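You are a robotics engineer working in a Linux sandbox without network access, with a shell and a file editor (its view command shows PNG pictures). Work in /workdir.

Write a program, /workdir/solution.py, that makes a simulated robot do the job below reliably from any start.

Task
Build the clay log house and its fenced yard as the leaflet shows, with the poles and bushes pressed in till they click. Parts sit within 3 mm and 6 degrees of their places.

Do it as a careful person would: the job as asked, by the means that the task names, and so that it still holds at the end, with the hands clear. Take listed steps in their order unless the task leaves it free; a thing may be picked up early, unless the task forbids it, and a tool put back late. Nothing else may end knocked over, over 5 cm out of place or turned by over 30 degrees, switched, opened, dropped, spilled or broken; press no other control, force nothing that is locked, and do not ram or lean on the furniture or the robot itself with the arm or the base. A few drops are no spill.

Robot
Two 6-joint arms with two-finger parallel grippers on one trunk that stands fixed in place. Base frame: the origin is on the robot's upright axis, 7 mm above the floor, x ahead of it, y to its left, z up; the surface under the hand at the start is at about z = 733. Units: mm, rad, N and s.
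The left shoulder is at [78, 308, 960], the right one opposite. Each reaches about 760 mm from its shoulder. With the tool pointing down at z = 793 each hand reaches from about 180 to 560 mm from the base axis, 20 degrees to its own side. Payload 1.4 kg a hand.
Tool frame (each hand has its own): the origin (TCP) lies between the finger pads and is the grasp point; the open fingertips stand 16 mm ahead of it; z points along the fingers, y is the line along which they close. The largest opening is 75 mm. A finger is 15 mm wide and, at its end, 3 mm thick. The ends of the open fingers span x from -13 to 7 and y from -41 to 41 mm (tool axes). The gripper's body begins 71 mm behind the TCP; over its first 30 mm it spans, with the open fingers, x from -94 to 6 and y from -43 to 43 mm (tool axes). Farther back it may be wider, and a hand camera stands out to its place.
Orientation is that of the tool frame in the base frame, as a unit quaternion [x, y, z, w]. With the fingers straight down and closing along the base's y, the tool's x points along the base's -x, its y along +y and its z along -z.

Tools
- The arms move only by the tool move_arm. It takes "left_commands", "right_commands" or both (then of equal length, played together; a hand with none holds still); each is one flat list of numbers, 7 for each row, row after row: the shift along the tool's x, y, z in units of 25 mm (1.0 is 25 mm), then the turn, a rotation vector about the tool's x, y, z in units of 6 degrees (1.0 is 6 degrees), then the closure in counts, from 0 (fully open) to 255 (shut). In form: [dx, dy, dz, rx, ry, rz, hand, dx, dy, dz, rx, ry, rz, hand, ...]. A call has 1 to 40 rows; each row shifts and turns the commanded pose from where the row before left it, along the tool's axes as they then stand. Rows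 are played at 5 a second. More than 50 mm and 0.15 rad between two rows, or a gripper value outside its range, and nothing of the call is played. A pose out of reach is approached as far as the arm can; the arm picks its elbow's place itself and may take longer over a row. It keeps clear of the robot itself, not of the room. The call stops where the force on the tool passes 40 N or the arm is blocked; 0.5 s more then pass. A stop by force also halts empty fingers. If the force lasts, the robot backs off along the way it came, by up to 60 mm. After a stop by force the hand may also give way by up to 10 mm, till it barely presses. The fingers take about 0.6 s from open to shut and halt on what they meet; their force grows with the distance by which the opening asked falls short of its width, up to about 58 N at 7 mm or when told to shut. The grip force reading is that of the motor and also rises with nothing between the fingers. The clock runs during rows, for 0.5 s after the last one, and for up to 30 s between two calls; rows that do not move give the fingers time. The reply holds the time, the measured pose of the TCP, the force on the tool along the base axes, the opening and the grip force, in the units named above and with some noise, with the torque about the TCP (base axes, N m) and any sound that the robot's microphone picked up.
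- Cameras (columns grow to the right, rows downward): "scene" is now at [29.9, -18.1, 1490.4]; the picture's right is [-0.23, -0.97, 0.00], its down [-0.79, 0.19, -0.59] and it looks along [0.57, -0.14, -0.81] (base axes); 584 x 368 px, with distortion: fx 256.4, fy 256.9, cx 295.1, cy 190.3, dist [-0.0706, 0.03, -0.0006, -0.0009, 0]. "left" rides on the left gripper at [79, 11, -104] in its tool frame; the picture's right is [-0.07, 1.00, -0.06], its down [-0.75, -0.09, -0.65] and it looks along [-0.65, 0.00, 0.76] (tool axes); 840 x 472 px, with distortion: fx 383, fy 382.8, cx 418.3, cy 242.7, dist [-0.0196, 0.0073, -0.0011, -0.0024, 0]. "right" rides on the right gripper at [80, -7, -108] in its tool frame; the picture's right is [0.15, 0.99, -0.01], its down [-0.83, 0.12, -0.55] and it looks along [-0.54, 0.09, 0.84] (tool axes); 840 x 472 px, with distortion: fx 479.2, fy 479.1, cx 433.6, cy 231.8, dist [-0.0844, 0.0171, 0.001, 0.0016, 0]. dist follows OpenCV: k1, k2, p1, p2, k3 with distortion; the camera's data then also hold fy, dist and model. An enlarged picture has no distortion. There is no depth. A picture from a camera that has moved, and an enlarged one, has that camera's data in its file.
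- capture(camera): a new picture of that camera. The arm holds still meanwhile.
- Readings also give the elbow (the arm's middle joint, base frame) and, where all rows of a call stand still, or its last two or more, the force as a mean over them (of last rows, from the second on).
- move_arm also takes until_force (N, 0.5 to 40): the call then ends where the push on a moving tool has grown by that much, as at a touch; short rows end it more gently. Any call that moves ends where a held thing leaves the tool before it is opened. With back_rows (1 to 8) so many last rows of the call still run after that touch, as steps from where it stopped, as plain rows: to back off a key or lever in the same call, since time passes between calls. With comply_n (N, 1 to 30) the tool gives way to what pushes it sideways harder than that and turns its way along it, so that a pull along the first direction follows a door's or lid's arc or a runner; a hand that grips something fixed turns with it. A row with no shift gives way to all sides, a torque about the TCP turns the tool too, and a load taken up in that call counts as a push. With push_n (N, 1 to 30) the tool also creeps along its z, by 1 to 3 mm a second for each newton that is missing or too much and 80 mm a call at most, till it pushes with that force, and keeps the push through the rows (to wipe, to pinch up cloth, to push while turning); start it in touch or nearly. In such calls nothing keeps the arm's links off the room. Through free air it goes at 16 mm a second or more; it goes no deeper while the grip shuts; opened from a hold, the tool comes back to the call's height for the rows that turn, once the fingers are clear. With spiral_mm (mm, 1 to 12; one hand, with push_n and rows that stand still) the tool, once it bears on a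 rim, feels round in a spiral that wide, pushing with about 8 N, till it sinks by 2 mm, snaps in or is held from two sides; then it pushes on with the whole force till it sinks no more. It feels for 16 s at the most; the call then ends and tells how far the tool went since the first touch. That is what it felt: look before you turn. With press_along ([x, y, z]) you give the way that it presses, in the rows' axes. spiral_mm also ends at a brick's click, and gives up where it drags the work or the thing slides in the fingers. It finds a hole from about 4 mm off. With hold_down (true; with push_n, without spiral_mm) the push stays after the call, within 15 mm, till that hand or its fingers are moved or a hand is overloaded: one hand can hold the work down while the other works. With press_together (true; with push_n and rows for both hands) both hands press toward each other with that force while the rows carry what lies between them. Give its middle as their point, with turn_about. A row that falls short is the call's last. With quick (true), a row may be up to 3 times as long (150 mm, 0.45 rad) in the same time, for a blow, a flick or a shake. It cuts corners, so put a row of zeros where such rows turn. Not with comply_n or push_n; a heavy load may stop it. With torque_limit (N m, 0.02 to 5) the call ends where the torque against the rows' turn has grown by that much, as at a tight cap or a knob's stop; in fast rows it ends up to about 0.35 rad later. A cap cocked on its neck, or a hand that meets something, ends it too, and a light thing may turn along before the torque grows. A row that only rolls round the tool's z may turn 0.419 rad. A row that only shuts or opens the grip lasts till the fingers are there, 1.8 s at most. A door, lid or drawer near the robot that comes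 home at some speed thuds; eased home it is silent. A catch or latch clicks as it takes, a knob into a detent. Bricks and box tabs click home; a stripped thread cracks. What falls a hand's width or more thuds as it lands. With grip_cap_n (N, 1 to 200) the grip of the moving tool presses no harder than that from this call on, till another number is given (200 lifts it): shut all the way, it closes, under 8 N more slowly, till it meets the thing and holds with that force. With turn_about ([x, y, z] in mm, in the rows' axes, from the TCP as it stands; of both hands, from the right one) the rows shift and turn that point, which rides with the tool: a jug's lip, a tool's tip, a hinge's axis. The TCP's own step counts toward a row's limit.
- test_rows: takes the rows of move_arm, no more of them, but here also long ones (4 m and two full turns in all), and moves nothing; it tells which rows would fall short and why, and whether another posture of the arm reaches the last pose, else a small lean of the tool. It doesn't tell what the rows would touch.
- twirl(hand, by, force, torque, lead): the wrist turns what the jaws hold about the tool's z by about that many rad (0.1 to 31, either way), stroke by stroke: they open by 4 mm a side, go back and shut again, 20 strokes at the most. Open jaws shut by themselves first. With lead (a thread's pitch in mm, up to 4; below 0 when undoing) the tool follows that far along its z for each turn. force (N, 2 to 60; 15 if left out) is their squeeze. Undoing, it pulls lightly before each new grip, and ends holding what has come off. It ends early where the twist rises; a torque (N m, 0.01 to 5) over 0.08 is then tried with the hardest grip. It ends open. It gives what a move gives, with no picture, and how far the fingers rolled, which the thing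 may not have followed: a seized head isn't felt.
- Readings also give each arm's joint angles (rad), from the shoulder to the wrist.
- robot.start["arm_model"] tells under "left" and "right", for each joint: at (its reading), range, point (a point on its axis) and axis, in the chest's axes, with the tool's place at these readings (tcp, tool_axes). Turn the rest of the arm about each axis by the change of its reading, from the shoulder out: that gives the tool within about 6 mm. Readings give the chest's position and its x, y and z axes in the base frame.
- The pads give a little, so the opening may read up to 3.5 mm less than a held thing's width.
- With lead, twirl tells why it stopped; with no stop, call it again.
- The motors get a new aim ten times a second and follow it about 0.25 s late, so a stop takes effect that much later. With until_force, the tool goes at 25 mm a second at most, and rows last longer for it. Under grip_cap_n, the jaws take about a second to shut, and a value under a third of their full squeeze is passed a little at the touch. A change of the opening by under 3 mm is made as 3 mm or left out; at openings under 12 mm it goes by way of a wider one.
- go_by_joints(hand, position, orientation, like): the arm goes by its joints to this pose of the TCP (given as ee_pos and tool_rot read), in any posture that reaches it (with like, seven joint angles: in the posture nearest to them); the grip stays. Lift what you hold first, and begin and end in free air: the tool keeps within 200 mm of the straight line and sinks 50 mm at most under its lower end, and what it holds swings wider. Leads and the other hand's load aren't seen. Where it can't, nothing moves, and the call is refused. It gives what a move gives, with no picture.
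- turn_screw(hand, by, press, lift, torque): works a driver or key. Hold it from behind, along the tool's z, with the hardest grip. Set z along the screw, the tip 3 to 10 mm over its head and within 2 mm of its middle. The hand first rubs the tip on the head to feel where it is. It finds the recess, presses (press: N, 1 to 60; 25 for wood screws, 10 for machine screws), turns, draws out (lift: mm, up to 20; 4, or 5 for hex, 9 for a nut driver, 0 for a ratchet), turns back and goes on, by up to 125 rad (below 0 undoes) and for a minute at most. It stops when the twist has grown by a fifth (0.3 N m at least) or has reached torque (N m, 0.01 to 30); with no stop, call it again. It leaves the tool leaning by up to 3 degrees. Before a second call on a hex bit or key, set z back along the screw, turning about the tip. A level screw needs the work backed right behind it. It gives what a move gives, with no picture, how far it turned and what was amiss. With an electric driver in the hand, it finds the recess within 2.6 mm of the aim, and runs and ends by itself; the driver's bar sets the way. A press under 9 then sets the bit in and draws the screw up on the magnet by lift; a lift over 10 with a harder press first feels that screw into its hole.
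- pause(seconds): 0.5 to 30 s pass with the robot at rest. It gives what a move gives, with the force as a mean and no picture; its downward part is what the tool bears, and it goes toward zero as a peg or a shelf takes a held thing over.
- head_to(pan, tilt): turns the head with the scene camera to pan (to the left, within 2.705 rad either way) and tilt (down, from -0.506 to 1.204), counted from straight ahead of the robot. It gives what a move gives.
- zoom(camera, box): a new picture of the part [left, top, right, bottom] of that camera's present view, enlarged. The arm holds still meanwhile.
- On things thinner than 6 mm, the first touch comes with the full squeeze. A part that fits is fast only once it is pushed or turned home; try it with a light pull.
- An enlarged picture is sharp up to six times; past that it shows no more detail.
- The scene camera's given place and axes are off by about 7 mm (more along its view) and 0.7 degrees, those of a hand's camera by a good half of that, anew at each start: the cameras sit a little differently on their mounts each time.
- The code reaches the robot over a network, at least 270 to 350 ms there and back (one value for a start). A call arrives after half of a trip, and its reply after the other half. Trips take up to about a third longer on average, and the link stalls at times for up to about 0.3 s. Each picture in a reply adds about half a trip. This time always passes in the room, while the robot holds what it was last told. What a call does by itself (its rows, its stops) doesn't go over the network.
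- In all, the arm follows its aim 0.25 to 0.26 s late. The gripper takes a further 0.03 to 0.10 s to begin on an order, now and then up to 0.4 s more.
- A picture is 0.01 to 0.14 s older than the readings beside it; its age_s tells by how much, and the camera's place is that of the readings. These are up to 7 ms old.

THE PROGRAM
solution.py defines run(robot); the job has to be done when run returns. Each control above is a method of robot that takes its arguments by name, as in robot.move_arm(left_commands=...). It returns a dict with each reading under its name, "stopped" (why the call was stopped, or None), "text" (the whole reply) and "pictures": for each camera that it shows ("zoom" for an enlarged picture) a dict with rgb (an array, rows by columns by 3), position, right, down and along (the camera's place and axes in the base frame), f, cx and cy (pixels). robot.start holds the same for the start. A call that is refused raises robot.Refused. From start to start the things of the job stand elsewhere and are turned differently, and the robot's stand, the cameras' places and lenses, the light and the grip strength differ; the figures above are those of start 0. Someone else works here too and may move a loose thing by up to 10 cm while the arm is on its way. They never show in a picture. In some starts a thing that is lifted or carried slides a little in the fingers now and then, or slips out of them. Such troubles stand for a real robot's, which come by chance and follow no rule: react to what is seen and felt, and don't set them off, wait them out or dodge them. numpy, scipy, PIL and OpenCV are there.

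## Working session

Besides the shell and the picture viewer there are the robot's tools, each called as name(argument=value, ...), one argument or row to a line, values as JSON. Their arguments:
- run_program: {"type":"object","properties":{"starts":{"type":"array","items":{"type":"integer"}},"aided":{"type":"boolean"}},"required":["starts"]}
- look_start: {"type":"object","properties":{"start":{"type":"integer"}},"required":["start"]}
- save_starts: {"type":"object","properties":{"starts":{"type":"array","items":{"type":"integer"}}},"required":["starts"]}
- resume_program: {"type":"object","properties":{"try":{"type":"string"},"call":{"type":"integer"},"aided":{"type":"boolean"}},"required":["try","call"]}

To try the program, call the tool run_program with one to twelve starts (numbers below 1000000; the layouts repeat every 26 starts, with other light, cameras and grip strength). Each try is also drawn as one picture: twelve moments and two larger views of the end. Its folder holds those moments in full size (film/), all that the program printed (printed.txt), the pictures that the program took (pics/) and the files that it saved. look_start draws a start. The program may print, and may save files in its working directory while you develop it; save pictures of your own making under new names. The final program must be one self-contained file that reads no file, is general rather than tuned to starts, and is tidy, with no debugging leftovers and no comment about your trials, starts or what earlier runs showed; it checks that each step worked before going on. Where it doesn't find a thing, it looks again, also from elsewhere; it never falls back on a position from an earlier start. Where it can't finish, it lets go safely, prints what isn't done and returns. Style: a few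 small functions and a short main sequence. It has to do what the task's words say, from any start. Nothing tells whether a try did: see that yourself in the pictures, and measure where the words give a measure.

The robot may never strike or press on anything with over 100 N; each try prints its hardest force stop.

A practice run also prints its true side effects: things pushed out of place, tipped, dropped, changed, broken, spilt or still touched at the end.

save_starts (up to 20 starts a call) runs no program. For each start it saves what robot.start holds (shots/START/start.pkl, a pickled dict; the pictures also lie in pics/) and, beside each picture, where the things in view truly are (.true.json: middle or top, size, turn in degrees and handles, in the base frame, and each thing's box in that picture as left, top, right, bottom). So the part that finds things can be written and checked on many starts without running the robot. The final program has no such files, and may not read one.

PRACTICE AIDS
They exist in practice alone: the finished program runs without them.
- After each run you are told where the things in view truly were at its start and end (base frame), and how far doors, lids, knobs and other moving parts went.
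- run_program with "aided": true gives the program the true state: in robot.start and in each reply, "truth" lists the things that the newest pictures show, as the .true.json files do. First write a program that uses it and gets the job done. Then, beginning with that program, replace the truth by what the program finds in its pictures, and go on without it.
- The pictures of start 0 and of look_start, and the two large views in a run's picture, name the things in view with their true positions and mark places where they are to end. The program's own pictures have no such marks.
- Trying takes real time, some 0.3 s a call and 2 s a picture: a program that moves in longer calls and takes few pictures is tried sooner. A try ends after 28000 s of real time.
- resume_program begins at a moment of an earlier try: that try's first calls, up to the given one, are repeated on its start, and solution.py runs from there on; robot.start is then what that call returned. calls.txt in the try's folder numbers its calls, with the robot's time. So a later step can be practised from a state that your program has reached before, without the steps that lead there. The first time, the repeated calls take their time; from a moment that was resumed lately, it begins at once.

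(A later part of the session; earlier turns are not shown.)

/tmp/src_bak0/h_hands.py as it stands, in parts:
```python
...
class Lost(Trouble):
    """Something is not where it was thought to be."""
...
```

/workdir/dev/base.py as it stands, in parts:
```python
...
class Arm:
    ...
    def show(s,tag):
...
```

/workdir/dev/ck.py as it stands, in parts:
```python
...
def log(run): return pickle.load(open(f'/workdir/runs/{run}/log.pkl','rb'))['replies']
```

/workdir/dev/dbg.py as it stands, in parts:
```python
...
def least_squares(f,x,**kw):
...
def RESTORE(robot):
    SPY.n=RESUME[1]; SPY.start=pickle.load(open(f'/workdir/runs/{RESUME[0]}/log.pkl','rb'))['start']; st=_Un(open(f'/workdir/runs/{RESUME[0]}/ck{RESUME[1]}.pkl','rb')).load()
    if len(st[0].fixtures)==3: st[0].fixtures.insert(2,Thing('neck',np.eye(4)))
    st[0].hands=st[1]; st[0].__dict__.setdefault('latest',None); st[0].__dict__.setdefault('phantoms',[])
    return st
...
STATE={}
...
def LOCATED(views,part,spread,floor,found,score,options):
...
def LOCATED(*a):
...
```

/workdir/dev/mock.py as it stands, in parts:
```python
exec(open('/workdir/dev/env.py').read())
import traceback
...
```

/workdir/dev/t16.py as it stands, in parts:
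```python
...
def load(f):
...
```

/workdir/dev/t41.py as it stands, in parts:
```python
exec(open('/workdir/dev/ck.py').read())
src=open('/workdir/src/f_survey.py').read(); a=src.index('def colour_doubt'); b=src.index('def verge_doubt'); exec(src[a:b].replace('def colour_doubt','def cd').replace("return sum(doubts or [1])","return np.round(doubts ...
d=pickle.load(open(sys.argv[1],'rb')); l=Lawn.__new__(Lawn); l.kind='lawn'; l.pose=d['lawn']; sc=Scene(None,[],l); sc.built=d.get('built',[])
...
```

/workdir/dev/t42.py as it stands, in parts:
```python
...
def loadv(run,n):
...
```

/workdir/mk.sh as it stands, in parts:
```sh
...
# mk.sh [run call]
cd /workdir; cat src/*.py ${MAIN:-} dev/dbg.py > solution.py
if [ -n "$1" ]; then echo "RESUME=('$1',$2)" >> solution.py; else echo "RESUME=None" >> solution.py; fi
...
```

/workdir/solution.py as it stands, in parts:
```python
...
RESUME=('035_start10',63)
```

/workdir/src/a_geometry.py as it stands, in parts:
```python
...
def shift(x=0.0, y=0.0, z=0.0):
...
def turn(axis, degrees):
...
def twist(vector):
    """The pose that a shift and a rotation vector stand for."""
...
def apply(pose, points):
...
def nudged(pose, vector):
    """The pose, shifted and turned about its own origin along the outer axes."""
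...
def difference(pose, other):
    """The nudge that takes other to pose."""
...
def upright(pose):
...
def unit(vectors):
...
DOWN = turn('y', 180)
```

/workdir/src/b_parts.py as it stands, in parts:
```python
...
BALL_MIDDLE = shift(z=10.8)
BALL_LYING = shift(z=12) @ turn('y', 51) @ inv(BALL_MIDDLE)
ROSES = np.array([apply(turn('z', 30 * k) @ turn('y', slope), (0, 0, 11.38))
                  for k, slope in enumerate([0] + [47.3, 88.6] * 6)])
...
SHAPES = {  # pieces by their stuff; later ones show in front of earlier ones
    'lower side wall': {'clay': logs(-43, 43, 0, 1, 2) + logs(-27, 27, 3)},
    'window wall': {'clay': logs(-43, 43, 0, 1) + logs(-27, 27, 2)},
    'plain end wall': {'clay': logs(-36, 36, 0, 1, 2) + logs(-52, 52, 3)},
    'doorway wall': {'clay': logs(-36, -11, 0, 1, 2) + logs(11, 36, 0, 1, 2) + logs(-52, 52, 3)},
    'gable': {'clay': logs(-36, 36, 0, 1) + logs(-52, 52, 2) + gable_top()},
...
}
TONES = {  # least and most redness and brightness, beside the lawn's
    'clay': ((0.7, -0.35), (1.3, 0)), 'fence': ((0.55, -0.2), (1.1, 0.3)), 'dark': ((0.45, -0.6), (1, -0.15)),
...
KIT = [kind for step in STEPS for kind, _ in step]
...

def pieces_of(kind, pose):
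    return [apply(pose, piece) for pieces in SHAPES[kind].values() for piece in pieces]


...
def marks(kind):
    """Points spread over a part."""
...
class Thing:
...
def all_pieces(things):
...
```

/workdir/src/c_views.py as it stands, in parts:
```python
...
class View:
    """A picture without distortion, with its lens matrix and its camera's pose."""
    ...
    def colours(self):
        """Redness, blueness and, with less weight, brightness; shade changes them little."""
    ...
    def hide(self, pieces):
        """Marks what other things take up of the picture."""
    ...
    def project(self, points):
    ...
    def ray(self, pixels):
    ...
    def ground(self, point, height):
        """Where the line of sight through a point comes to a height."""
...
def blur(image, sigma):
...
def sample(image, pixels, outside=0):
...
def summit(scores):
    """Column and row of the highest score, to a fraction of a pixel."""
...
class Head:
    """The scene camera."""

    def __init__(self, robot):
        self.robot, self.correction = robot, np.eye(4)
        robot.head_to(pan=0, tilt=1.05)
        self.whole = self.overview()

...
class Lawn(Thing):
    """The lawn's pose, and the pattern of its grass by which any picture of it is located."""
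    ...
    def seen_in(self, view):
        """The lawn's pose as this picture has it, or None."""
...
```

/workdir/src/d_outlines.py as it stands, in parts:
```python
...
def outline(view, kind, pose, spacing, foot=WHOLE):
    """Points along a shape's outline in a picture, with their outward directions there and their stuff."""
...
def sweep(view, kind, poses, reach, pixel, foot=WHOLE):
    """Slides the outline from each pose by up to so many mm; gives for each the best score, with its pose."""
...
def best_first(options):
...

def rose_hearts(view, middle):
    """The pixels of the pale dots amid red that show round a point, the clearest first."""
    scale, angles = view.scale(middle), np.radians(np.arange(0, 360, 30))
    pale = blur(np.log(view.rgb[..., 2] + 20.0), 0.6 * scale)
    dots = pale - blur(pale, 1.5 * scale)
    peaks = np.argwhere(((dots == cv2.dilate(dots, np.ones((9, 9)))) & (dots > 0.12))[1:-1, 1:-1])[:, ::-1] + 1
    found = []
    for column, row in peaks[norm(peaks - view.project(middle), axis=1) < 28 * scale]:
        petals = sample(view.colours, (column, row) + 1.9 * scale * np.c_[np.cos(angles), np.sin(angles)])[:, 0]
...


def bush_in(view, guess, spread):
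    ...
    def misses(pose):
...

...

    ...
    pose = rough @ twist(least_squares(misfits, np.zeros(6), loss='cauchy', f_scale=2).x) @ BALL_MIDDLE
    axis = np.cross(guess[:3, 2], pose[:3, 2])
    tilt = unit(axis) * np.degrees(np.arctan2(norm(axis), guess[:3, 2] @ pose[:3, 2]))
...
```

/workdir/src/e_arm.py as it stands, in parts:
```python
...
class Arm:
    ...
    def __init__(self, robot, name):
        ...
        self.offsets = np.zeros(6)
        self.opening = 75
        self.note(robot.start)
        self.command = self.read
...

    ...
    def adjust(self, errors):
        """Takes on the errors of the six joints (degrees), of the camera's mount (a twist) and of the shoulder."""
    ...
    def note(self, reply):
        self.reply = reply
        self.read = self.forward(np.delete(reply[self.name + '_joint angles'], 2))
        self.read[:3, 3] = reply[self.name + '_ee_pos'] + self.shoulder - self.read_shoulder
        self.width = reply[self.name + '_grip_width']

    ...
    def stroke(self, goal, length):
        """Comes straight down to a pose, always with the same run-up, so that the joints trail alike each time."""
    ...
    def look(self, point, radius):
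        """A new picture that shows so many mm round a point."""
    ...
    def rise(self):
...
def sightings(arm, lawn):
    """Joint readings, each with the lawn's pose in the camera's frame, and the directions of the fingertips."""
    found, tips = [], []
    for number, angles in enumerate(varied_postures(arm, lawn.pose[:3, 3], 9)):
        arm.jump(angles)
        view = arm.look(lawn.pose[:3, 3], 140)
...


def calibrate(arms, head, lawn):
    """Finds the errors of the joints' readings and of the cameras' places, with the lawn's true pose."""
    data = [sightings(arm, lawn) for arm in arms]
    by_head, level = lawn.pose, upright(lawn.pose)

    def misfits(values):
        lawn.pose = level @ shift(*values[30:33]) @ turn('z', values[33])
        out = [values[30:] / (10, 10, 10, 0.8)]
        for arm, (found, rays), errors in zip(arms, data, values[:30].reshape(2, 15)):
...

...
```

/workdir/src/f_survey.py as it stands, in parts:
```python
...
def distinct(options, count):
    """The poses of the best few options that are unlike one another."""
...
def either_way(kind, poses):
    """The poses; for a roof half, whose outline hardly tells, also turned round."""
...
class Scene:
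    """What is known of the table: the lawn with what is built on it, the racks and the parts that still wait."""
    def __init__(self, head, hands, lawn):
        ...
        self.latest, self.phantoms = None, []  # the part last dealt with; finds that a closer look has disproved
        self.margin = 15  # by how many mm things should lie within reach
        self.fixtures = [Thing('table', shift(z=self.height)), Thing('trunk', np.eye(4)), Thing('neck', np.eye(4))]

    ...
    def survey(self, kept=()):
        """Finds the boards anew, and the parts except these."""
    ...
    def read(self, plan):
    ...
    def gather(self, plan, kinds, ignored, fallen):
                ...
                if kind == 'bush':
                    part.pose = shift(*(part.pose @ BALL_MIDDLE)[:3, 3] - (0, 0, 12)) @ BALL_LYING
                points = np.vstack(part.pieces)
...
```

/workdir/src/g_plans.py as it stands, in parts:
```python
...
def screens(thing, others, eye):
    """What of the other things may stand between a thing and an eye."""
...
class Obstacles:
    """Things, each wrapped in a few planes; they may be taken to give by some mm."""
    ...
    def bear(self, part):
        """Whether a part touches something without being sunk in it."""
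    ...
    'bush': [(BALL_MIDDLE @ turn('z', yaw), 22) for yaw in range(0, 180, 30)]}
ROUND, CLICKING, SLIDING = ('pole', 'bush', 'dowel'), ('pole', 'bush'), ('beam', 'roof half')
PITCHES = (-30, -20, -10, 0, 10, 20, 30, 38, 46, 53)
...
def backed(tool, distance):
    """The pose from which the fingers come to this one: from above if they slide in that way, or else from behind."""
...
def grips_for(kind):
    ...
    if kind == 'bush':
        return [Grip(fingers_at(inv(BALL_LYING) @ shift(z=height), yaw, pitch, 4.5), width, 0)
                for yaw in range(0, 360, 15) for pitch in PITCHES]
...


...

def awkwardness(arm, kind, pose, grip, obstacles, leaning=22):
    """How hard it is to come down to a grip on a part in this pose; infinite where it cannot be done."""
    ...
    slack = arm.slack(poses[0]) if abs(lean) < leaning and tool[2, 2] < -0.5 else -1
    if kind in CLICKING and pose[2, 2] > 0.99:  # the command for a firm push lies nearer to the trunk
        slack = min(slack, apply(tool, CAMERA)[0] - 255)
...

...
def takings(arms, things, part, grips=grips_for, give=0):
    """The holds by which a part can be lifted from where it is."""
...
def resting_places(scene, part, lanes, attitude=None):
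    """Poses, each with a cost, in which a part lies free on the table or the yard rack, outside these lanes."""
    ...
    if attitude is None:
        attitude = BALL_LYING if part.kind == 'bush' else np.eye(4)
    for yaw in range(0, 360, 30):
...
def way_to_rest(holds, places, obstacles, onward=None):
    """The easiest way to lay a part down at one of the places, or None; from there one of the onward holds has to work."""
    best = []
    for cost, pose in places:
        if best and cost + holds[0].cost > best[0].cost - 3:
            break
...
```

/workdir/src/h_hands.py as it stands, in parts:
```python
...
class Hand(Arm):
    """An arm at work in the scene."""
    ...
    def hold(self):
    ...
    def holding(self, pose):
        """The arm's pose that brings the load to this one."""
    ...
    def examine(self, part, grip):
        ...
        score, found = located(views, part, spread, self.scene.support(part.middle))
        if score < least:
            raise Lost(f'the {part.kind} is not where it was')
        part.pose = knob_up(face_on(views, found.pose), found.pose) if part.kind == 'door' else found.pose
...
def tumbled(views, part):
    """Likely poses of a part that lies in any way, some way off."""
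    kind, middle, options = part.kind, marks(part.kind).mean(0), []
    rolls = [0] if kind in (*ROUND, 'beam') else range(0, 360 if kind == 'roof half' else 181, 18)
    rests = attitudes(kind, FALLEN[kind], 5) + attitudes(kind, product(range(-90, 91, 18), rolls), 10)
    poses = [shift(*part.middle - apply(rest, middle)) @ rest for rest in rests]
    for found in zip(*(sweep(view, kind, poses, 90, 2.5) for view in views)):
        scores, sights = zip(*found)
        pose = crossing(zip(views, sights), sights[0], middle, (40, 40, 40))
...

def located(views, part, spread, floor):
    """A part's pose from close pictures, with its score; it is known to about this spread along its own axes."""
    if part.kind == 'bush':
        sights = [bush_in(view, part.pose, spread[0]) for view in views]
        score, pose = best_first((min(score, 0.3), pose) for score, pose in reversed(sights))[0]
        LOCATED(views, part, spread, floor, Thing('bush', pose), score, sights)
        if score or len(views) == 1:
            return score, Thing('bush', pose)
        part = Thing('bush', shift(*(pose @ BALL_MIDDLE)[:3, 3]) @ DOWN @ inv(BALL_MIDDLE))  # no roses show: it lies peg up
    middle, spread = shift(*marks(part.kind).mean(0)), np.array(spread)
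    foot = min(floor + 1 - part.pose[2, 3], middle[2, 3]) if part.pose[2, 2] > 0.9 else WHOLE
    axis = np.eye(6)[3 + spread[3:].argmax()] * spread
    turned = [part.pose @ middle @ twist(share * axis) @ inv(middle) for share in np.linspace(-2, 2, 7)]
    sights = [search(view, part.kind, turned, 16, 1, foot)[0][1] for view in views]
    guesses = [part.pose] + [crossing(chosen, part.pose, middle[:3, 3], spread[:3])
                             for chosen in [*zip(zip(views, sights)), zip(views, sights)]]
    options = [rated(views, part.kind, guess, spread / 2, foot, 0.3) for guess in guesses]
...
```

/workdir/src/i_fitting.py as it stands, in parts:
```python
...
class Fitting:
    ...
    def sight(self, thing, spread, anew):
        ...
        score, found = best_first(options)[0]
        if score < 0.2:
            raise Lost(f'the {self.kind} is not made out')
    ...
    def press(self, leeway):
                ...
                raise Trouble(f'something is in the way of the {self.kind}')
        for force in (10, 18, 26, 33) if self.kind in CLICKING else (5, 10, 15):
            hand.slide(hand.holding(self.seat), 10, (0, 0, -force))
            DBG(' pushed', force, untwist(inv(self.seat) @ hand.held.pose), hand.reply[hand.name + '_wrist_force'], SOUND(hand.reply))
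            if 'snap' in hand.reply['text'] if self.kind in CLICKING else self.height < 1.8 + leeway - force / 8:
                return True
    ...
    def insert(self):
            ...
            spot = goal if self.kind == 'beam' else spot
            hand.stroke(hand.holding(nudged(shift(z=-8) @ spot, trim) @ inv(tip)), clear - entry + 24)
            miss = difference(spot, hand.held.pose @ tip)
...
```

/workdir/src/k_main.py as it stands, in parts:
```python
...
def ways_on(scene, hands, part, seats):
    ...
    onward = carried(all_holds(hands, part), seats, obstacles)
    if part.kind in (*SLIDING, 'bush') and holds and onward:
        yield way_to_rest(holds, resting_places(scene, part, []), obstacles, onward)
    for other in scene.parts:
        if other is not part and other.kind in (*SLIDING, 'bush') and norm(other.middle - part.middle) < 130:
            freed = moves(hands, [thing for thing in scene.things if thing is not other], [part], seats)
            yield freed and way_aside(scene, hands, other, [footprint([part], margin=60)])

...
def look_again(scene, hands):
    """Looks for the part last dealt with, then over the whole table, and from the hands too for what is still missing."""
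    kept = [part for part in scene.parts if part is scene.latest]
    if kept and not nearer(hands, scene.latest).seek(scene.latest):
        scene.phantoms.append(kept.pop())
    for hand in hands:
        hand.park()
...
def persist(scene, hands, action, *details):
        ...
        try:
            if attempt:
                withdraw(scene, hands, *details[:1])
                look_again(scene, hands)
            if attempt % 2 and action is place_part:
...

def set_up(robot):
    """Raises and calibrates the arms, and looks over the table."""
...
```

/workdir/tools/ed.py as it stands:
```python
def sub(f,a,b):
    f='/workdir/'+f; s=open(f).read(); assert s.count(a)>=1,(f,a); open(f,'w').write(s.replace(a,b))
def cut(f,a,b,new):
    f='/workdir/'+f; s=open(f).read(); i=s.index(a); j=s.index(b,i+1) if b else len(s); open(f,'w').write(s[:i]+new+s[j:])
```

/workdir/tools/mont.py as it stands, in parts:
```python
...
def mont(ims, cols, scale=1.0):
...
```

View /workdir/v/a.png

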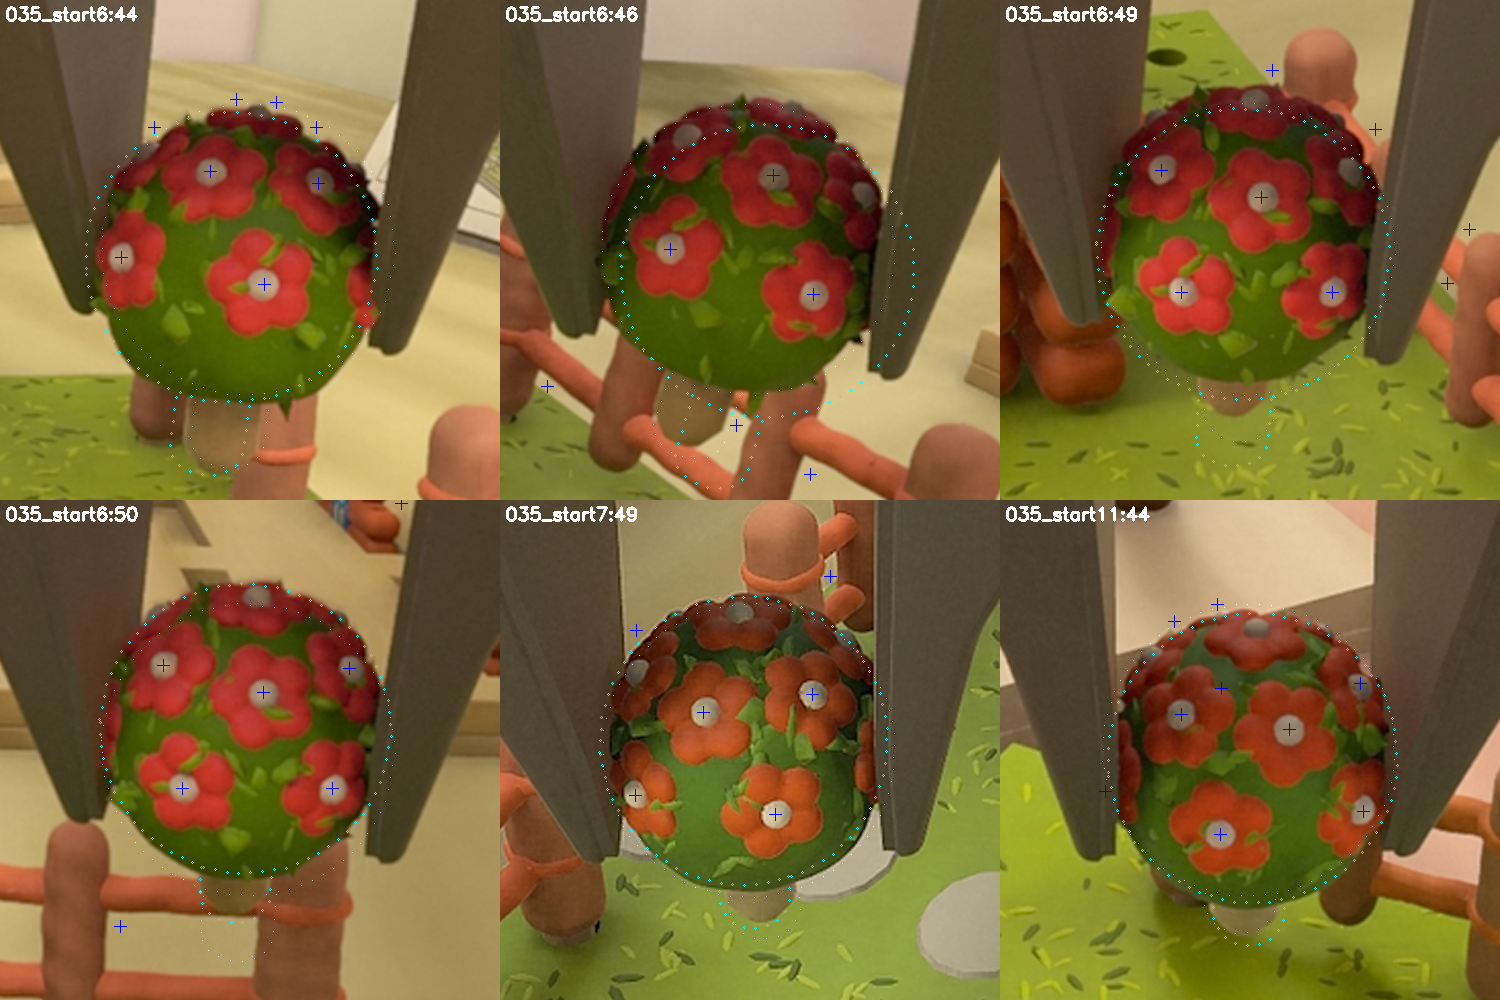

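```bash
cd /workdir; cat > dev/t44.py <<'E'
__name__='x'
exec(open('/workdir/dev/t42.py').read())
if not os.path.exists('/workdir/dev/bushv.pkl'):
    D=[]
    for d in sorted(glob.glob('/workdir/runs/03*')):
        run=os.path.basename(d)
        for m in re.finditer(r'located #(\d+) bush',open(d+'/dbg.txt').read()):
            n=int(m[1])
            if os.path.exists(f'{d}/o{n:03d}.pkl'): D.append((run,n))
    pickle.dump(D,open('/workdir/dev/bushv.pkl','wb'))
A=[];B=[];S=[]
for run,n in pickle.load(open('/workdir/dev/bushv.pkl','rb')):
    vs,t=loadv(run,n); g,spread,floor=pickle.load(open(f'/workdir/runs/{run}/g{n:03d}.pkl','rb'))
    R=[bush_in(v,g,spread[0]) for v in vs]; nh=[len(rose_hearts(v,(g@BALL_MIDDLE)[:3,3])) for v in vs]
    a,b=(g,R[0][1]) if len(vs)==1 else (R[0][1],R[1][1]); ang=np.degrees(np.arccos(min(1,a[:3,2]@b[:3,2]))); d=norm(((a-b)@BALL_MIDDLE)[:3,3])
    S+=[r[0] for r in R]
    if min(r[0] for r in R)>0: (A if len(vs)==1 else B).append((ang,d))
    if ang>4 or min(r[0] for r in R)<.3: print(f'{run}:{n}',[round(r[0],2) for r in R],nh,f'{ang:.1f} deg {d:.1f} mm')
print('in hand',len(A),np.percentile(A,(50,80,95),axis=0).T,'two views',len(B),np.percentile(B,(50,80,95),axis=0).T,np.percentile(S,(10,25,50)))
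E
python3 dev/t44.py | sed 's/np.float64//g'; cat > /tmp/e.py <<'E'
exec(open('/workdir/tools/ed.py').read())
f='src/d_outlines.py'
cut(f,'def rose_hearts','    axis = np.cross(guess','''def rose_hearts(view, middle, reach=28):
    """The pixels of the pale dots amid red that show within so many mm of a point, the clearest first."""
    scale, angles = view.scale(middle), np.radians(np.arange(0, 360, 30))
    pale = blur(np.log(view.rgb[..., 2] + 20.0), 0.6 * scale)
    dots = pale - blur(pale, 1.5 * scale)
    peaks = np.argwhere(((dots == cv2.dilate(dots, np.ones((9, 9)))) & (dots > 0.06))[1:-1, 1:-1])[:, ::-1] + 1
    found = []
    for column, row in peaks[norm(peaks - view.project(middle), axis=1) < reach * scale]:
        petals = (column, row) + 1.9 * scale * np.c_[np.cos(angles), np.sin(angles)]
        redder = np.percentile(sample(view.colours, petals)[:, 0], 70) - view.colours[row, column, 0]
        darker = pale[row, column] - np.percentile(sample(pale, petals), 70)
        if redder > 0.35 and darker > 0.15:
            found.append((redder * darker, summit(dots[row - 1:row + 2, column - 1:column + 2]) + (column - 1, row - 1)))
    return np.array([pixel for _, pixel in best_first(found)]).reshape(-1, 2)


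def bush_in(view, guess, spread):
    """How well a bush shows near a guess, and its pose by the pattern of its roses."""
    def pairing(ball):
        """For each rose the nearest heart, how far off that is, and how well the rose should show."""
        gaps = norm(view.project(apply(ball, ROSES))[:, None] - hearts, axis=2) / scale
        facing = unit(ROSES) @ unit(apply(inv(ball), view.pose[:3, 3]))
        return hearts[gaps.argmin(1)], gaps.min(1), (2.5 * facing - 0.75).clip(0, 1)

    def misfits(change):
        ball = rough @ twist(change)
        misses = (view.project(apply(ball, ROSES)) - nearest).T / scale * shown * (gaps < 0.8)
        return np.r_[misses.ravel() / 0.06, (ball[:3, 3] - middle) / spread]

    middle = (guess @ BALL_MIDDLE)[:3, 3]
    scale, hearts, options = view.scale(middle), rose_hearts(view, middle)[:9], [(0, guess)]
    triples = [three for three in map(np.array, permutations(hearts, 3)) if np.ptp(three, axis=0).max() < 13 * scale]
    for three, corners in product(triples, ([0, 1, 3], [1, 2, 3], [2, 3, 4])):
        for turned, shifted in zip(*cv2.solveP3P(ROSES[corners], three, view.lens, None, cv2.SOLVEPNP_AP3P)[1:]):
            ball = view.pose @ twist(np.r_[shifted, np.degrees(turned)].ravel())
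            if norm(ball[:3, 3] - middle) < 40:
                _, gaps, shown = pairing(ball)
                options.append((shown @ np.interp(gaps, (0, 1), (0.1, -0.05)), ball))
    score, rough = best_first(options)[0]
    if score < 0.15:
        return 0, guess
    nearest, gaps, shown = pairing(rough)
    pose = rough @ twist(least_squares(misfits, np.zeros(6), loss='soft_l1', f_scale=2).x)
''')
E
python3 /tmp/e.py; python3 dev/t44.py | sed 's/np.float64//g'
```

```text
Traceback (most recent call last):
  File "/workdir/dev/t44.py", line 14, in <module>
    R=[bush_in(v,g,spread[0]) for v in vs]; nh=[len(rose_hearts(v,(g@BALL_MIDDLE)[:3,3])) for v in vs]
                   ~~~~~~^^^
TypeError: 'NoneType' object is not subscriptable
Traceback (most recent call last):
  File "/workdir/dev/t44.py", line 14, in <module>
    R=[bush_in(v,g,spread[0]) for v in vs]; nh=[len(rose_hearts(v,(g@BALL_MIDDLE)[:3,3])) for v in vs]
                   ~~~~~~^^^
TypeError: 'NoneType' object is not subscriptable
```

```bash
cd /workdir; sed -i 's/bush_in(v,g,spread\[0\])/bush_in(v,g,3*len(vs))/' dev/t44.py dev/t43.py; cp src/d_outlines.py /tmp/new_d.py; cp /tmp/src_bak5/d_outlines.py src/; python3 dev/t44.py | sed 's/np.float64//g' | tail -1;  cp /tmp/new_d.py src/d_outlines.py; python3 dev/t44.py | sed 's/np.float64//g'
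```

```text
 [2.12 3.46 4.91]] [0.   0.31 0.44]
030_start1:41 [(0.36), 0, 0, (0.21)] [8, 4, 1, 4] 1.4 deg 1.7 mm
033_start3:3 [(0.29), (0.45)] [5, 8] 4.6 deg 2.7 mm
033_start5:31 [0, 0] [1, 2] 0.0 deg 0.0 mm
033_start5:36 [(0.44)] [8] 81.6 deg 5.1 mm
035_start11:41 [(0.44)] [7] 5.6 deg 1.0 mm
035_start6:46 [(0.29)] [12] 1.9 deg 1.6 mm
035_start6:47 [0, (0.24)] [2, 3] 37.2 deg 7.7 mm
035_start6:50 [(0.42)] [10] 12.3 deg 2.2 mm
035_start9:37 [0, 0] [1, 0] 0.0 deg 0.0 mm
035_start9:38 [0, 0] [1, 0] 0.0 deg 0.0 mm
035_start9:40 [0, 0] [0, 0] 0.0 deg 0.0 mm
035_start9:41 [0, 0] [0, 0] 0.0 deg 0.0 mm
035_start9:42 [0, 0] [0, 0] 0.0 deg 0.0 mm
035_start9:43 [0, 0] [0, 0] 0.0 deg 0.0 mm
035_start9:46 [(0.23), 0] [5, 2] 142.5 deg 12.0 mm
035_start9:47 [0, 0] [2, 1] 0.0 deg 0.0 mm
035_start9:48 [0, 0] [2, 1] 0.0 deg 0.0 mm
035_start9:49 [0, 0] [2, 2] 0.0 deg 0.0 mm
035_start9:50 [0, 0] [2, 2] 0.0 deg 0.0 mm
035_start9:51 [0, 0] [2, 3] 0.0 deg 0.0 mm
035_start9:52 [0, 0] [2, 3] 0.0 deg 0.0 mm
035_start9:53 [0, (0.18)] [2, 3] 22.7 deg 2.3 mm
in hand 25 [[ 1.15  2.29 10.95]
 [ 1.53  2.16  4.73]] two views 49 [[0.92 1.82 2.27]
 [2.09 3.34 4.46]] [0.   0.31 0.43]
```

```bash
cd /workdir; grep -h "snap" runs/03*/dbg.txt | awk '{print $4}' | sort | uniq -c; cat > /tmp/e.py <<'E'
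exec(open('/workdir/tools/ed.py').read())
f='src/h_hands.py'
cut(f,'def located(views','    middle, spread = shift(*marks','''def located(views, part, spread, floor):
    """A part's pose from close pictures, with its score; it is known to about this spread along its own axes."""
    if part.kind != 'bush':
        return by_outline(views, part, spread, floor)
    sights = [bush_in(view, part.pose, spread[0]) for view in views]
    score, pose = best_first((min(2 * score, 0.6), pose) for score, pose in reversed(sights))[0]
    LOCATED(views, part, spread, floor, Thing('bush', pose), score, sights)
    if score or len(views) == 1:
        return score, Thing('bush', pose)
    peg_up = Thing('bush', shift(*(pose @ BALL_MIDDLE)[:3, 3]) @ DOWN @ inv(BALL_MIDDLE))  # then but few roses show
    score, found = by_outline(views, peg_up, spread, floor)
    return min(score, 0.29) * (sum(len(rose_hearts(view, found.middle, 15)) for view in views) > 1), found


def by_outline(views, part, spread, floor):
''')
sub(f,'''    kind, middle, options = part.kind, marks(part.kind).mean(0), []
    rolls''','''    kind, middle, options = part.kind, marks(part.kind).mean(0), []
    if kind == 'bush':
        spots = [view.ground(view.pose[:3, 3] + view.ray(heart), part.middle[2]) for view in views
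                 for heart in rose_hearts(view, part.middle, 150) if not sample(view.cover, [heart])]
        return distinct([((norm(spots - spot, axis=1) < 18).sum(), shift(*spot) @ inv(BALL_MIDDLE)) for spot in spots], 6)
    rolls''')
sub(f,"[0] if kind in (*ROUND, 'beam')","[0] if kind in ('pole', 'beam')")
sub(f,"        if score < least:\n","        if score < least * 0.93 ** self.scene.setbacks:\n")
f='src/f_survey.py'
sub(f,"        self.margin = 15  # by how many mm things should lie within reach\n","        self.setbacks, self.margin = 0, 15  # in the present step; by how many mm things should lie within reach\n")
f='src/g_plans.py'
sub(f,"ROUND, CLICKING, SLIDING = ('pole', 'bush', 'dowel'), ('pole', 'bush'), ('beam', 'roof half')","ROUND, CLICKING, LYING = ('pole', 'bush', 'dowel'), ('pole', 'bush'), ('beam', 'roof half', 'bush')")
cut(f,'def awkwardness','    if kind in CLICKING and','''def from_above(tool, leaning=22):
    return tool[2, 2] < -0.5 and abs(tool[2, 1]) < np.sin(np.radians(leaning))


def awkwardness(arm, kind, pose, grip, obstacles, leaning=22):
    """How hard it is to come down to a grip on a part in this pose; infinite where it cannot be done."""
    tool = pose @ grip.pose
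    poses, (pitch, lean) = [tool, backed(tool, 50)], np.degrees(np.arcsin(-tool[2, :2].clip(-1, 1)))
    slack = arm.slack(tool) if from_above(tool, leaning) else -1
''')
sub(f,'''    best = []
    for cost, pose in places:
''','''    best, holds = [], [hold for hold in holds if places and from_above(places[0][1] @ hold.grip.pose)]
    for cost, pose in places:
''')
sub(f,"attitude = BALL_LYING if","attitude = ball_lying() if")
sub(f,"inv(BALL_LYING)","inv(ball_lying())")
sub('src/f_survey.py',"@ BALL_LYING","@ ball_lying()")
f='src/b_parts.py'
sub(f,"BALL_LYING = shift(z=12) @ turn('y', 51) @ inv(BALL_MIDDLE)\n","")
sub(f,"def pieces_of(kind, pose):",'''def ball_lying(tilt=51):
    """The pose of a bush on the ground; at the least tilt its peg touches too."""
    return shift(z=12) @ turn('y', tilt) @ inv(BALL_MIDDLE)


def pieces_of(kind, pose):''')
f='src/k_main.py'
sub(f,"(*SLIDING, 'bush')","LYING")
sub(f,'''obstacles, onward)
    for other''','''obstacles, onward)
    for tilt in range(51, int(np.degrees(np.arccos(0.999 * part.pose[2, 2]))) - 25, 20) if part.kind == 'bush' else ():
        places = resting_places(scene, part, [], ball_lying(tilt))
        yield way_to_rest(takings(hands, scene.things, part, any_grips), places, obstacles)
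    for other''')
sub(f,'''    kept = [part for part in scene.parts if part is scene.latest]
''','''    kept = [part for part in scene.parts if part is scene.latest]
    if scene.missing:
        scene.phantoms = []
''')
sub(f,'''        try:
            if attempt:
''','''        try:
            scene.setbacks = attempt
            if attempt:
''')
cut(f,'def set_up','    STATE[','''def set_up(robot, hands, pan):
    """Raises and calibrates the arms, and looks over the table."""
    for hand in hands:
        hand.rise()
    head = Head(robot, pan)
    lawn = Lawn(head)
    calibrate(hands, head, lawn)
    scene = Scene(head, hands, lawn)
    for hand, other in zip(hands, hands[::-1]):
        hand.scene, hand.other = scene, other
    scene.survey()
    scene.homes = {board.kind: board.pose for board in (lawn, *scene.racks)}
    return scene


def find_work(robot, hands):
    """Sets up, if need be again with the head turned otherwise; gives the scene or None."""
    for pan in (0, 0, 0.2, -0.2):
        try:
            return set_up(robot, hands, pan)
        except Trouble as trouble:
            print(f'{trouble}; looking again')
    return None


def run(robot):
    if RESUME: scene, hands = RESTORE(robot)
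    else:
        hands = [Hand(robot, 'left'), Hand(robot, 'right')]
        scene = find_work(robot, hands)
    if scene is None:
        print('Nothing is built.')
        return
''')
f='src/c_views.py'
sub(f,"def __init__(self, robot):","def __init__(self, robot, pan):")
sub(f,"pan=0, tilt","pan=pan, tilt")
f='src/e_arm.py'
sub(f,"    found, tips = [], []\n","    found, tips = [], []\n    arm.adjust(np.zeros(15))\n")
sub(f,'''    by_head, level = lawn.pose, upright(lawn.pose)
''','''    by_head, level = lawn.pose, upright(lawn.pose)
    seen = lawn.seen_in(head.look(by_head[:3, 3], 5.5))
    if seen is None or norm(difference(seen, by_head)) > 3:
        raise Lost('the lawn has moved')
''')
sub(f,"        self.opening = 75\n","        self.opening, self.clicks = 75, 0\n")
sub(f,"        self.reply = reply\n","        self.reply = reply\n        self.clicks += 'snap' in reply.get('text', '')\n")
f='src/i_fitting.py'
sub(f,"if 'snap' in hand.reply['text'] if self.kind","if hand.clicks if self.kind")
sub(f,"            hand.stroke(hand.holding(nudged(","            hand.clicks = 0\n            hand.stroke(hand.holding(nudged(")
sub('dev/dbg.py',"st[0].hands=st[1];","st[0].hands=st[1]; st[0].setbacks=0; st[1][0].clicks=st[1][1].clicks=0;")
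sub('dev/env.py',"BALL_LYING","ball_lying()")
E
python3 /tmp/e.py; grep -ln "BALL_LYING\|SLIDING" src/*.py dev/*.py; cat dev/mock.py dev/t10.py dev/t21.py; grep -l "k0\|k{" dev/*.py
```

```text
     10 18
     19 26
dev/mock.py
exec(open('/workdir/dev/env.py').read())
import traceback
OUT=[]
def DBG(*a):
    if a[0]=='===== pass': OUT.append('pass:'+a[1])
    if a[0]=='===== back': OUT.append('back')
    elif a[0]=='===== drag': OUT.append(f'{a[1][:4]}/{a[4][:3]}{a[5].astype(int).tolist()}'.replace(' ',''))
def SOUND(r): return ''
def CKPT(*a): pass
def LOCATED(*a): pass
def TROUBLE(t): OUT.append('TROUBLE '+str(t))
NC=Counter(); RESUME=1; TRIES=3; STATE={}
def _jump(self,angles):
    NC['jump']+=1
    if ((angles<JOINT_LOW)|(angles>JOINT_HIGH)).any(): print('LIMIT',angles)
    self.read=self.command=self.forward(angles)
def _play(self,path,**o):
    NC['play']+=1; NC['rows']+=len(path); self.read=self.command=self.forward(path[-1]); self.width=max(self.opening,getattr(self,'want',0)); self.reply=dict(self.reply,text='snap')
def _look(self,point,radius):
    NC['look']+=1; return View(np.zeros((475,840,3),np.uint8),self.lens,self.pose@self.mount)
Arm.jump=_jump; Arm.play=_play; Arm.look=_look; Arm.straining=lambda s,a,f:np.zeros(6); LAG=LAG*0+1e-6
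_g=Hand.grasp
def g(self,thing,grip,*a): self.want=grip.width; return _g(self,thing,grip,*a)
Hand.grasp=g
_ld=Hand.lay_down
def ld(self,pose): OUT.append(f'lay:{self.load.kind[:5]}{pose[:2,3].astype(int).tolist()}'.replace(' ','')); _ld(self,pose); self.scene.parts[-1].known=1
Hand.lay_down=ld
def located(views,part,*a):
    if part.kind=='bush' and len(views)>1 and not hasattr(part,'known'): part.known=1; return 1,Thing('bush',shift(*(part.pose@BALL_MIDDLE)[:3,3]-(0,0,12))@turn('z',RS.uniform(0,360))@BALL_LYING)
    return 1,Thing(part.kind,part.pose)
Scene.survey=lambda s,*a:None
def look_again(*a): pass
Scene.track=lambda s,b:None
def mock(s):
    global RS; RS=np.random.RandomState(s)
    sc=mkscene(s); hands=sc.hands=mkarms(s); sc.lawn.seen_in=lambda v:sc.lawn.pose; sc.homes={r.kind:r.pose for r in sc.racks+[sc.lawn]}
    for h,o in zip(hands,hands[::-1]): h.rise(); h.scene,h.other=sc,o
    return sc,hands
def fast():
    def tr(self,*goals): self.read=self.command=goals[0]
    Hand.travel=tr
    def ex(self,part,grip):
        self.scene.latest=part
        if part.kind=='bush' and not hasattr(part,'known'): part.known=1; part.pose=shift(*(part.pose@BALL_MIDDLE)[:3,3]-(0,0,12))@turn('z',RS.uniform(0,360))@BALL_LYING
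    Hand.examine=ex
    Fitting.insert=lambda s:s.hand.travel(s.hand.holding(s.seat)); Fitting.release=lambda s:s.hand.let_go()
exec(open('/workdir/dev/mock.py').read())
if sys.argv[1]=='f': fast()
for s in map(int,sys.argv[2:]):
    t=time.time(); OUT.clear(); NC.clear(); sc,hands=mock(s); RESTORE=lambda r:(sc,hands)
    try: run(None)
    except Trouble as e: OUT.append('FAIL '+str(e)+' '+'<'.join(f.name for f in traceback.extract_tb(e.__traceback__)[:3:-1])); pickle.dump(([dict(kind=p.kind,pose=p.pose) for p in [sc.lawn]+sc.racks+sc.parts],sc.built),open(f'/tmp/fail{s}.pkl','wb'))
    print(s,' '.join(OUT),len(sc.built),f'{time.time()-t:.0f}s',dict(NC) if sys.argv[1]!='f' else '',flush=True)
# mock: a part has fallen; can it be brought to its seat?
exec(open('/workdir/dev/mock.py').read())
Fitting.insert=lambda s:s.hand.travel(s.hand.holding(shift(z=60)@s.seat)); Fitting.release=lambda s:s.hand.let_go()
ALL=list(chain(*STEPS))
for s in map(int,sys.argv[1:]):
    sc,hands=mock(s); _t,_e=Hand.travel,Hand.examine; i_,r_=Fitting.insert,Fitting.release; fast(); bring_near(sc,hands); Hand.travel,Hand.examine=_t,_e; Fitting.insert,Fitting.release=i_,r_
    rs=np.random.RandomState(s)
    for kind,place in ALL:
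        part=[p for p in sc.parts if p.kind==kind][0]; a,b=part.middle,(sc.lawn.pose@place)[:3,3]; ob=Obstacles(sc.things,part)
        for _ in range(500):
            rests=attitudes(kind,FALLEN[kind],5); xy=(a+(b-a)*rs.uniform(0,1.2)+rs.normal(0,35,3)); part.pose=shift(*xy[:2],sc.support(xy))@rests[rs.randint(len(rests))]
            if ob.gaps(part.points+(0,0,2)).min()>1 and np.ptp(sc.support(part.points))==0: break
        part.known=1; OUT.clear(); t=time.time(); n=len(sc.built); keep=[p for p in sc.parts if p is not part]; p0=part.pose
        try: place_part(sc,hands,kind,place)
        except Trouble as e:
            OUT.append('FAIL '+str(e)+' '+'<'.join(f.name for f in traceback.extract_tb(e.__traceback__)[:0:-1]))
            if part in sc.parts: OUT.append(f'takings {Counter(h.arm.name for h in takings(hands,sc.things,part,any_grips))}')
            sc.parts=keep; sc.built.append((kind,place))
            for h in hands: h.load=None; h.opening=h.width=75; h.rise()
        print(s,kind,xy[:2].round(),round(sc.support(xy)-sc.height),p0[2,:3].round(1),' '.join(OUT),f'{time.time()-t:.0f}s',flush=True)
dev/ck.py
dev/dbg.py
dev/t9.py
```

```bash
cd /workdir; sed -i 's/BALL_LYING/ball_lying()/; s/self.reply=dict(self.reply,text=.snap.)/self.clicks=1/' dev/mock.py; sed -i 's/(10, 18, 26, 33) if/(10, 18, 26, 32, 37) if/' src/i_fitting.py; cat > dev/t45.py <<'E'
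# re-run the finder of seek on saved views
__name__='x'
exec(open('/workdir/dev/t42.py').read())
ims=[]
for a in sys.argv[1:]:
    run,n=a.split(':'); n=int(n); vs,t=loadv(run,n); k=pickle.load(open(f'/workdir/runs/{run}/k{n:03d}.pkl','rb')); th=[Thing(x['kind'],x['pose']) for x in k['things']]
    solid=[x for x in th if x.kind in KIT+['dowel']]; ob=Obstacles(th); fallen=Thing(t.kind,k['fallen']); t0=time.time()
    for v in vs: v.hide(all_pieces(solid))
    opts=[(0,fallen)]
    for pose in either_way(t.kind,[fallen.pose]+tumbled(vs,fallen)):
        g=Thing(t.kind,pose)
        for v in vs: v.hide(screens(g,solid,v.pose[:3,3]))
        s,f=located(vs,g,(5,5,5,8,8,8),0); opts.append((s*(1 if ob.bear(f) else -1),f))
    s,f=best_first(opts)[0]; print(a,t.kind,' '.join(f'{s:.2f}' for s,_ in opts[1:]),f.middle,f.pose[:3,2],f'{time.time()-t0:.0f}s')
    for v in vs:
        c=f.middle; h=30 if t.kind=='bush' else 70; p=v.project(c); q=130/(h*v.scale(c)); M=np.array([[q,0,130-q*p[0]],[0,q,130-q*p[1]],[0,0,1]])
        im=bgr(cv2.warpAffine(v.rgb,M[:2],(260,260),flags=cv2.INTER_CUBIC)); im=(255*(im/255)**.7).astype(np.uint8); w=View(im,M@v.lens,v.pose)
        for z in w.project(outline(w,f.kind,f.pose,h/30)[0]).round().astype(int): cv2.circle(im,z.tolist(),0,(255,255,0))
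        im=np.ascontiguousarray(im[::-1,::-1]); cv2.putText(im,f'{n} {s:.2f}',(5,20),0,.6,(255,255,255),2); ims.append(im)
cv2.imwrite('/workdir/v/a.png',mont(ims,6,1))
E
python3 dev/t45.py 035_start9:{36,39,44,45} 034_start0:{45,46}
```

```text
035_start9:36 bush 0.55 0.55 0.53 -0.60 [366.69 -66.71 772.32] [-0.26 -0.33 -0.91] 0s
035_start9:39 bush 0.00 0.43 -0.60 [364.61 -69.65 770.37] [-0.29 -0.35 -0.89] 1s
035_start9:44 bush -0.00 0.31 [367.93 -77.8  757.56] [-0.93  0.11 -0.35] 0s
035_start9:45 bush -0.00 0.31 [370.01 -77.07 759.29] [-0.83 -0.06 -0.55] 0s
034_start0:45 bush -0.00 0.60 [ 460.27 -119.87  743.94] [-1.    0.05  0.07] 0s
034_start0:46 bush -0.00 -0.60 [ 272.86 -119.43  753.27] [ 0.59 -0.05  0.81] 0s
```

View /workdir/v/a.png

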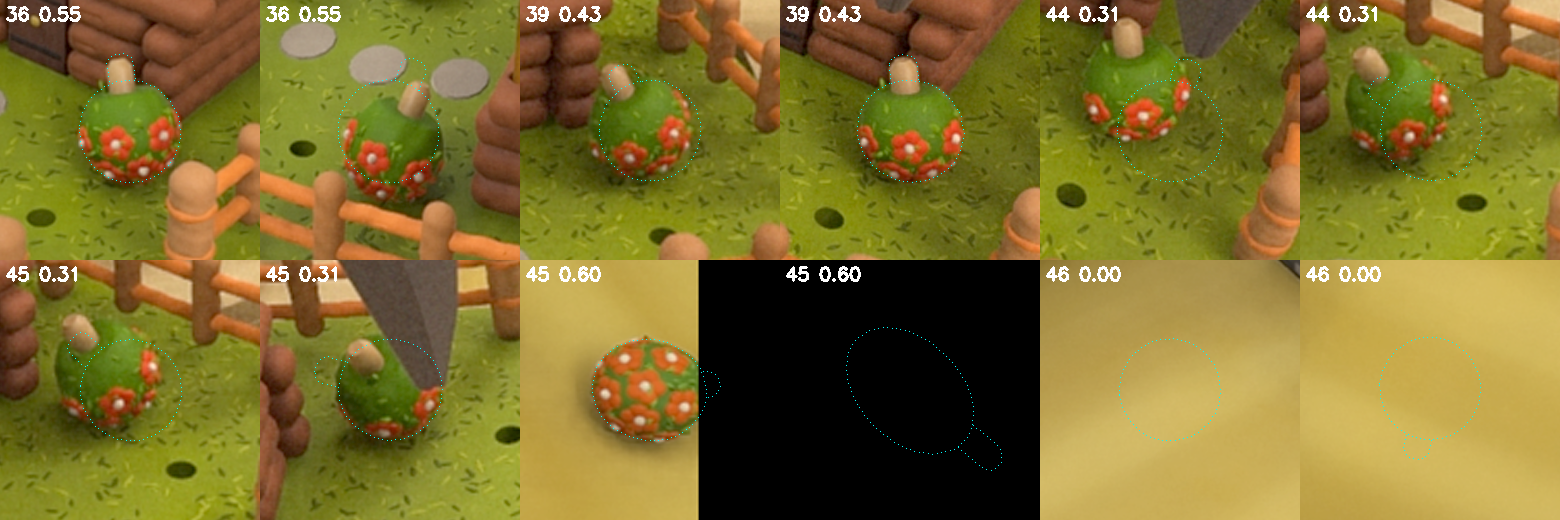

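```bash
cd /workdir; cat > /tmp/e.py <<'E'
exec(open('/workdir/tools/ed.py').read())
f='src/h_hands.py'
cut(f,'    if score or len(views) == 1:','def by_outline','''    return (score, Thing('bush', pose)) if score or len(views) == 1 else upturned_bush(views, (pose @ BALL_MIDDLE)[:3, 3])


def upturned_bush(views, middle):
    """A bush near a point that shows its peg and but few of its roses, with its score."""
    rests = [shift(*middle - (0, 0, 12)) @ turn('z', yaw) @ ball_lying(tilt)
             for yaw in range(0, 360, 15) for tilt in range(85, 180, 13)]
    scores = np.sum([[score for score, _ in sweep(view, 'upturned bush', rests, 16, 1)] for view in views], 0)
    score, found = by_outline(views, Thing('upturned bush', rests[scores.argmax()]), (6, 6, 6, 8, 8, 1), 0)
    hearts = sum(len(rose_hearts(view, found.middle, 15)) for view in views)
    return min(score, 0.35) * (hearts > 1), Thing('bush', found.pose)


''')
sub('src/d_outlines.py',"if score < 0.15:","if score < 0.2:")
sub('src/b_parts.py',"TONES = {","SHAPES['upturned bush'] = dict(reversed(SHAPES['bush'].items()))\nTONES = {")
E
python3 /tmp/e.py;python3 dev/t45.py 035_start9:{44,45}; cp v/a.png v/b.png; cat > dev/t46.py <<'E'
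# re-run located and draw
__name__='x'
exec(open('/workdir/dev/t42.py').read())
ims=[]
if os.environ.get('U'): bush_in=lambda v,g,s:(0,g)
for a in sys.argv[1:]:
    run,n=a.split(':'); n=int(n); vs,t=loadv(run,n); g,spread,floor=pickle.load(open(f'/workdir/runs/{run}/g{n:03d}.pkl','rb'))
    s,f=located(vs,Thing(t.kind,g),spread,floor); print(a,t.kind,round(s,2),f.middle,f.pose[:3,2],t.pose[:3,2])
    for v in vs:
        c=f.middle; h=30 if t.kind=='bush' else 70; p=v.project(c); q=130/(h*v.scale(c)); M=np.array([[q,0,130-q*p[0]],[0,q,130-q*p[1]],[0,0,1]])
        im=bgr(cv2.warpAffine(v.rgb,M[:2],(260,260),flags=cv2.INTER_CUBIC)); im=(255*(im/255)**.7).astype(np.uint8); w=View(im,M@v.lens,v.pose)
        for z in w.project(outline(w,f.kind.replace('bush','upturned bush'),f.pose,h/30)[0]).round().astype(int): cv2.circle(im,z.tolist(),0,(255,255,0))
        im=np.ascontiguousarray(im[::-1,::-1]); cv2.putText(im,f'{n} {s:.2f}',(5,20),0,.6,(255,255,255),2); ims.append(im)
cv2.imwrite('/workdir/v/a.png',mont(ims,6,1))
E
U=1 python3 dev/t46.py 035_start9:{37,40,42,46,47,49,51,53} 035_start6:47; python3 -c "
import cv2,numpy as np
a,b=cv2.imread('v/a.png'),cv2.imread('v/b.png'); cv2.imwrite('v/a.png',np.vstack([a,np.pad(b,((0,0),(0,a.shape[1]-b.shape[1]),(0,0)))]))"
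```

```text
035_start9:44 bush -0.00 0.35 [374.95 -68.55 761.89] [-0.29 -0.38 -0.88] 1s
035_start9:45 bush -0.00 0.34 [378.19 -80.81 761.84] [-0.24 -0.48 -0.84] 1s
035_start9:37 bush 0.0 [307.64  -2.69 755.16] [ 0.09 -0.04 -1.  ] [ 0.02  0.01 -1.  ]
035_start9:40 bush 0.0 [310.13  10.42 758.32] [ 0.56  0.82 -0.12] [ 0.   -0.07 -1.  ]
035_start9:42 bush 0.0 [311.15   8.97 754.55] [-0.12 -0.42 -0.9 ] [ 0.01  0.01 -1.  ]
035_start9:46 bush 0.35 [369.42 -63.4  769.16] [-0.38 -0.26 -0.89] [-0.3  -0.34 -0.89]
035_start9:47 bush 0.35 [370.75 -68.15 768.12] [-0.27 -0.36 -0.89] [-0.3  -0.34 -0.89]
035_start9:49 bush 0.35 [ 442.   -208.48  760.57] [ 0.13  0.44 -0.89] [ 0.26 -0.   -0.97]
035_start9:51 bush 0.35 [ 432.28 -202.74  760.57] [-0.17  0.03 -0.98] [-0.26 -0.   -0.97]
035_start9:53 bush 0.35 [ 435.71 -208.11  760.47] [-0.39  0.17 -0.9 ] [-0.43  0.19 -0.88]
035_start6:47 bush 0.35 [ 443.99 -299.12  755.54] [ 0.99  0.05 -0.14] [ 1.   -0.02  0.03]
```

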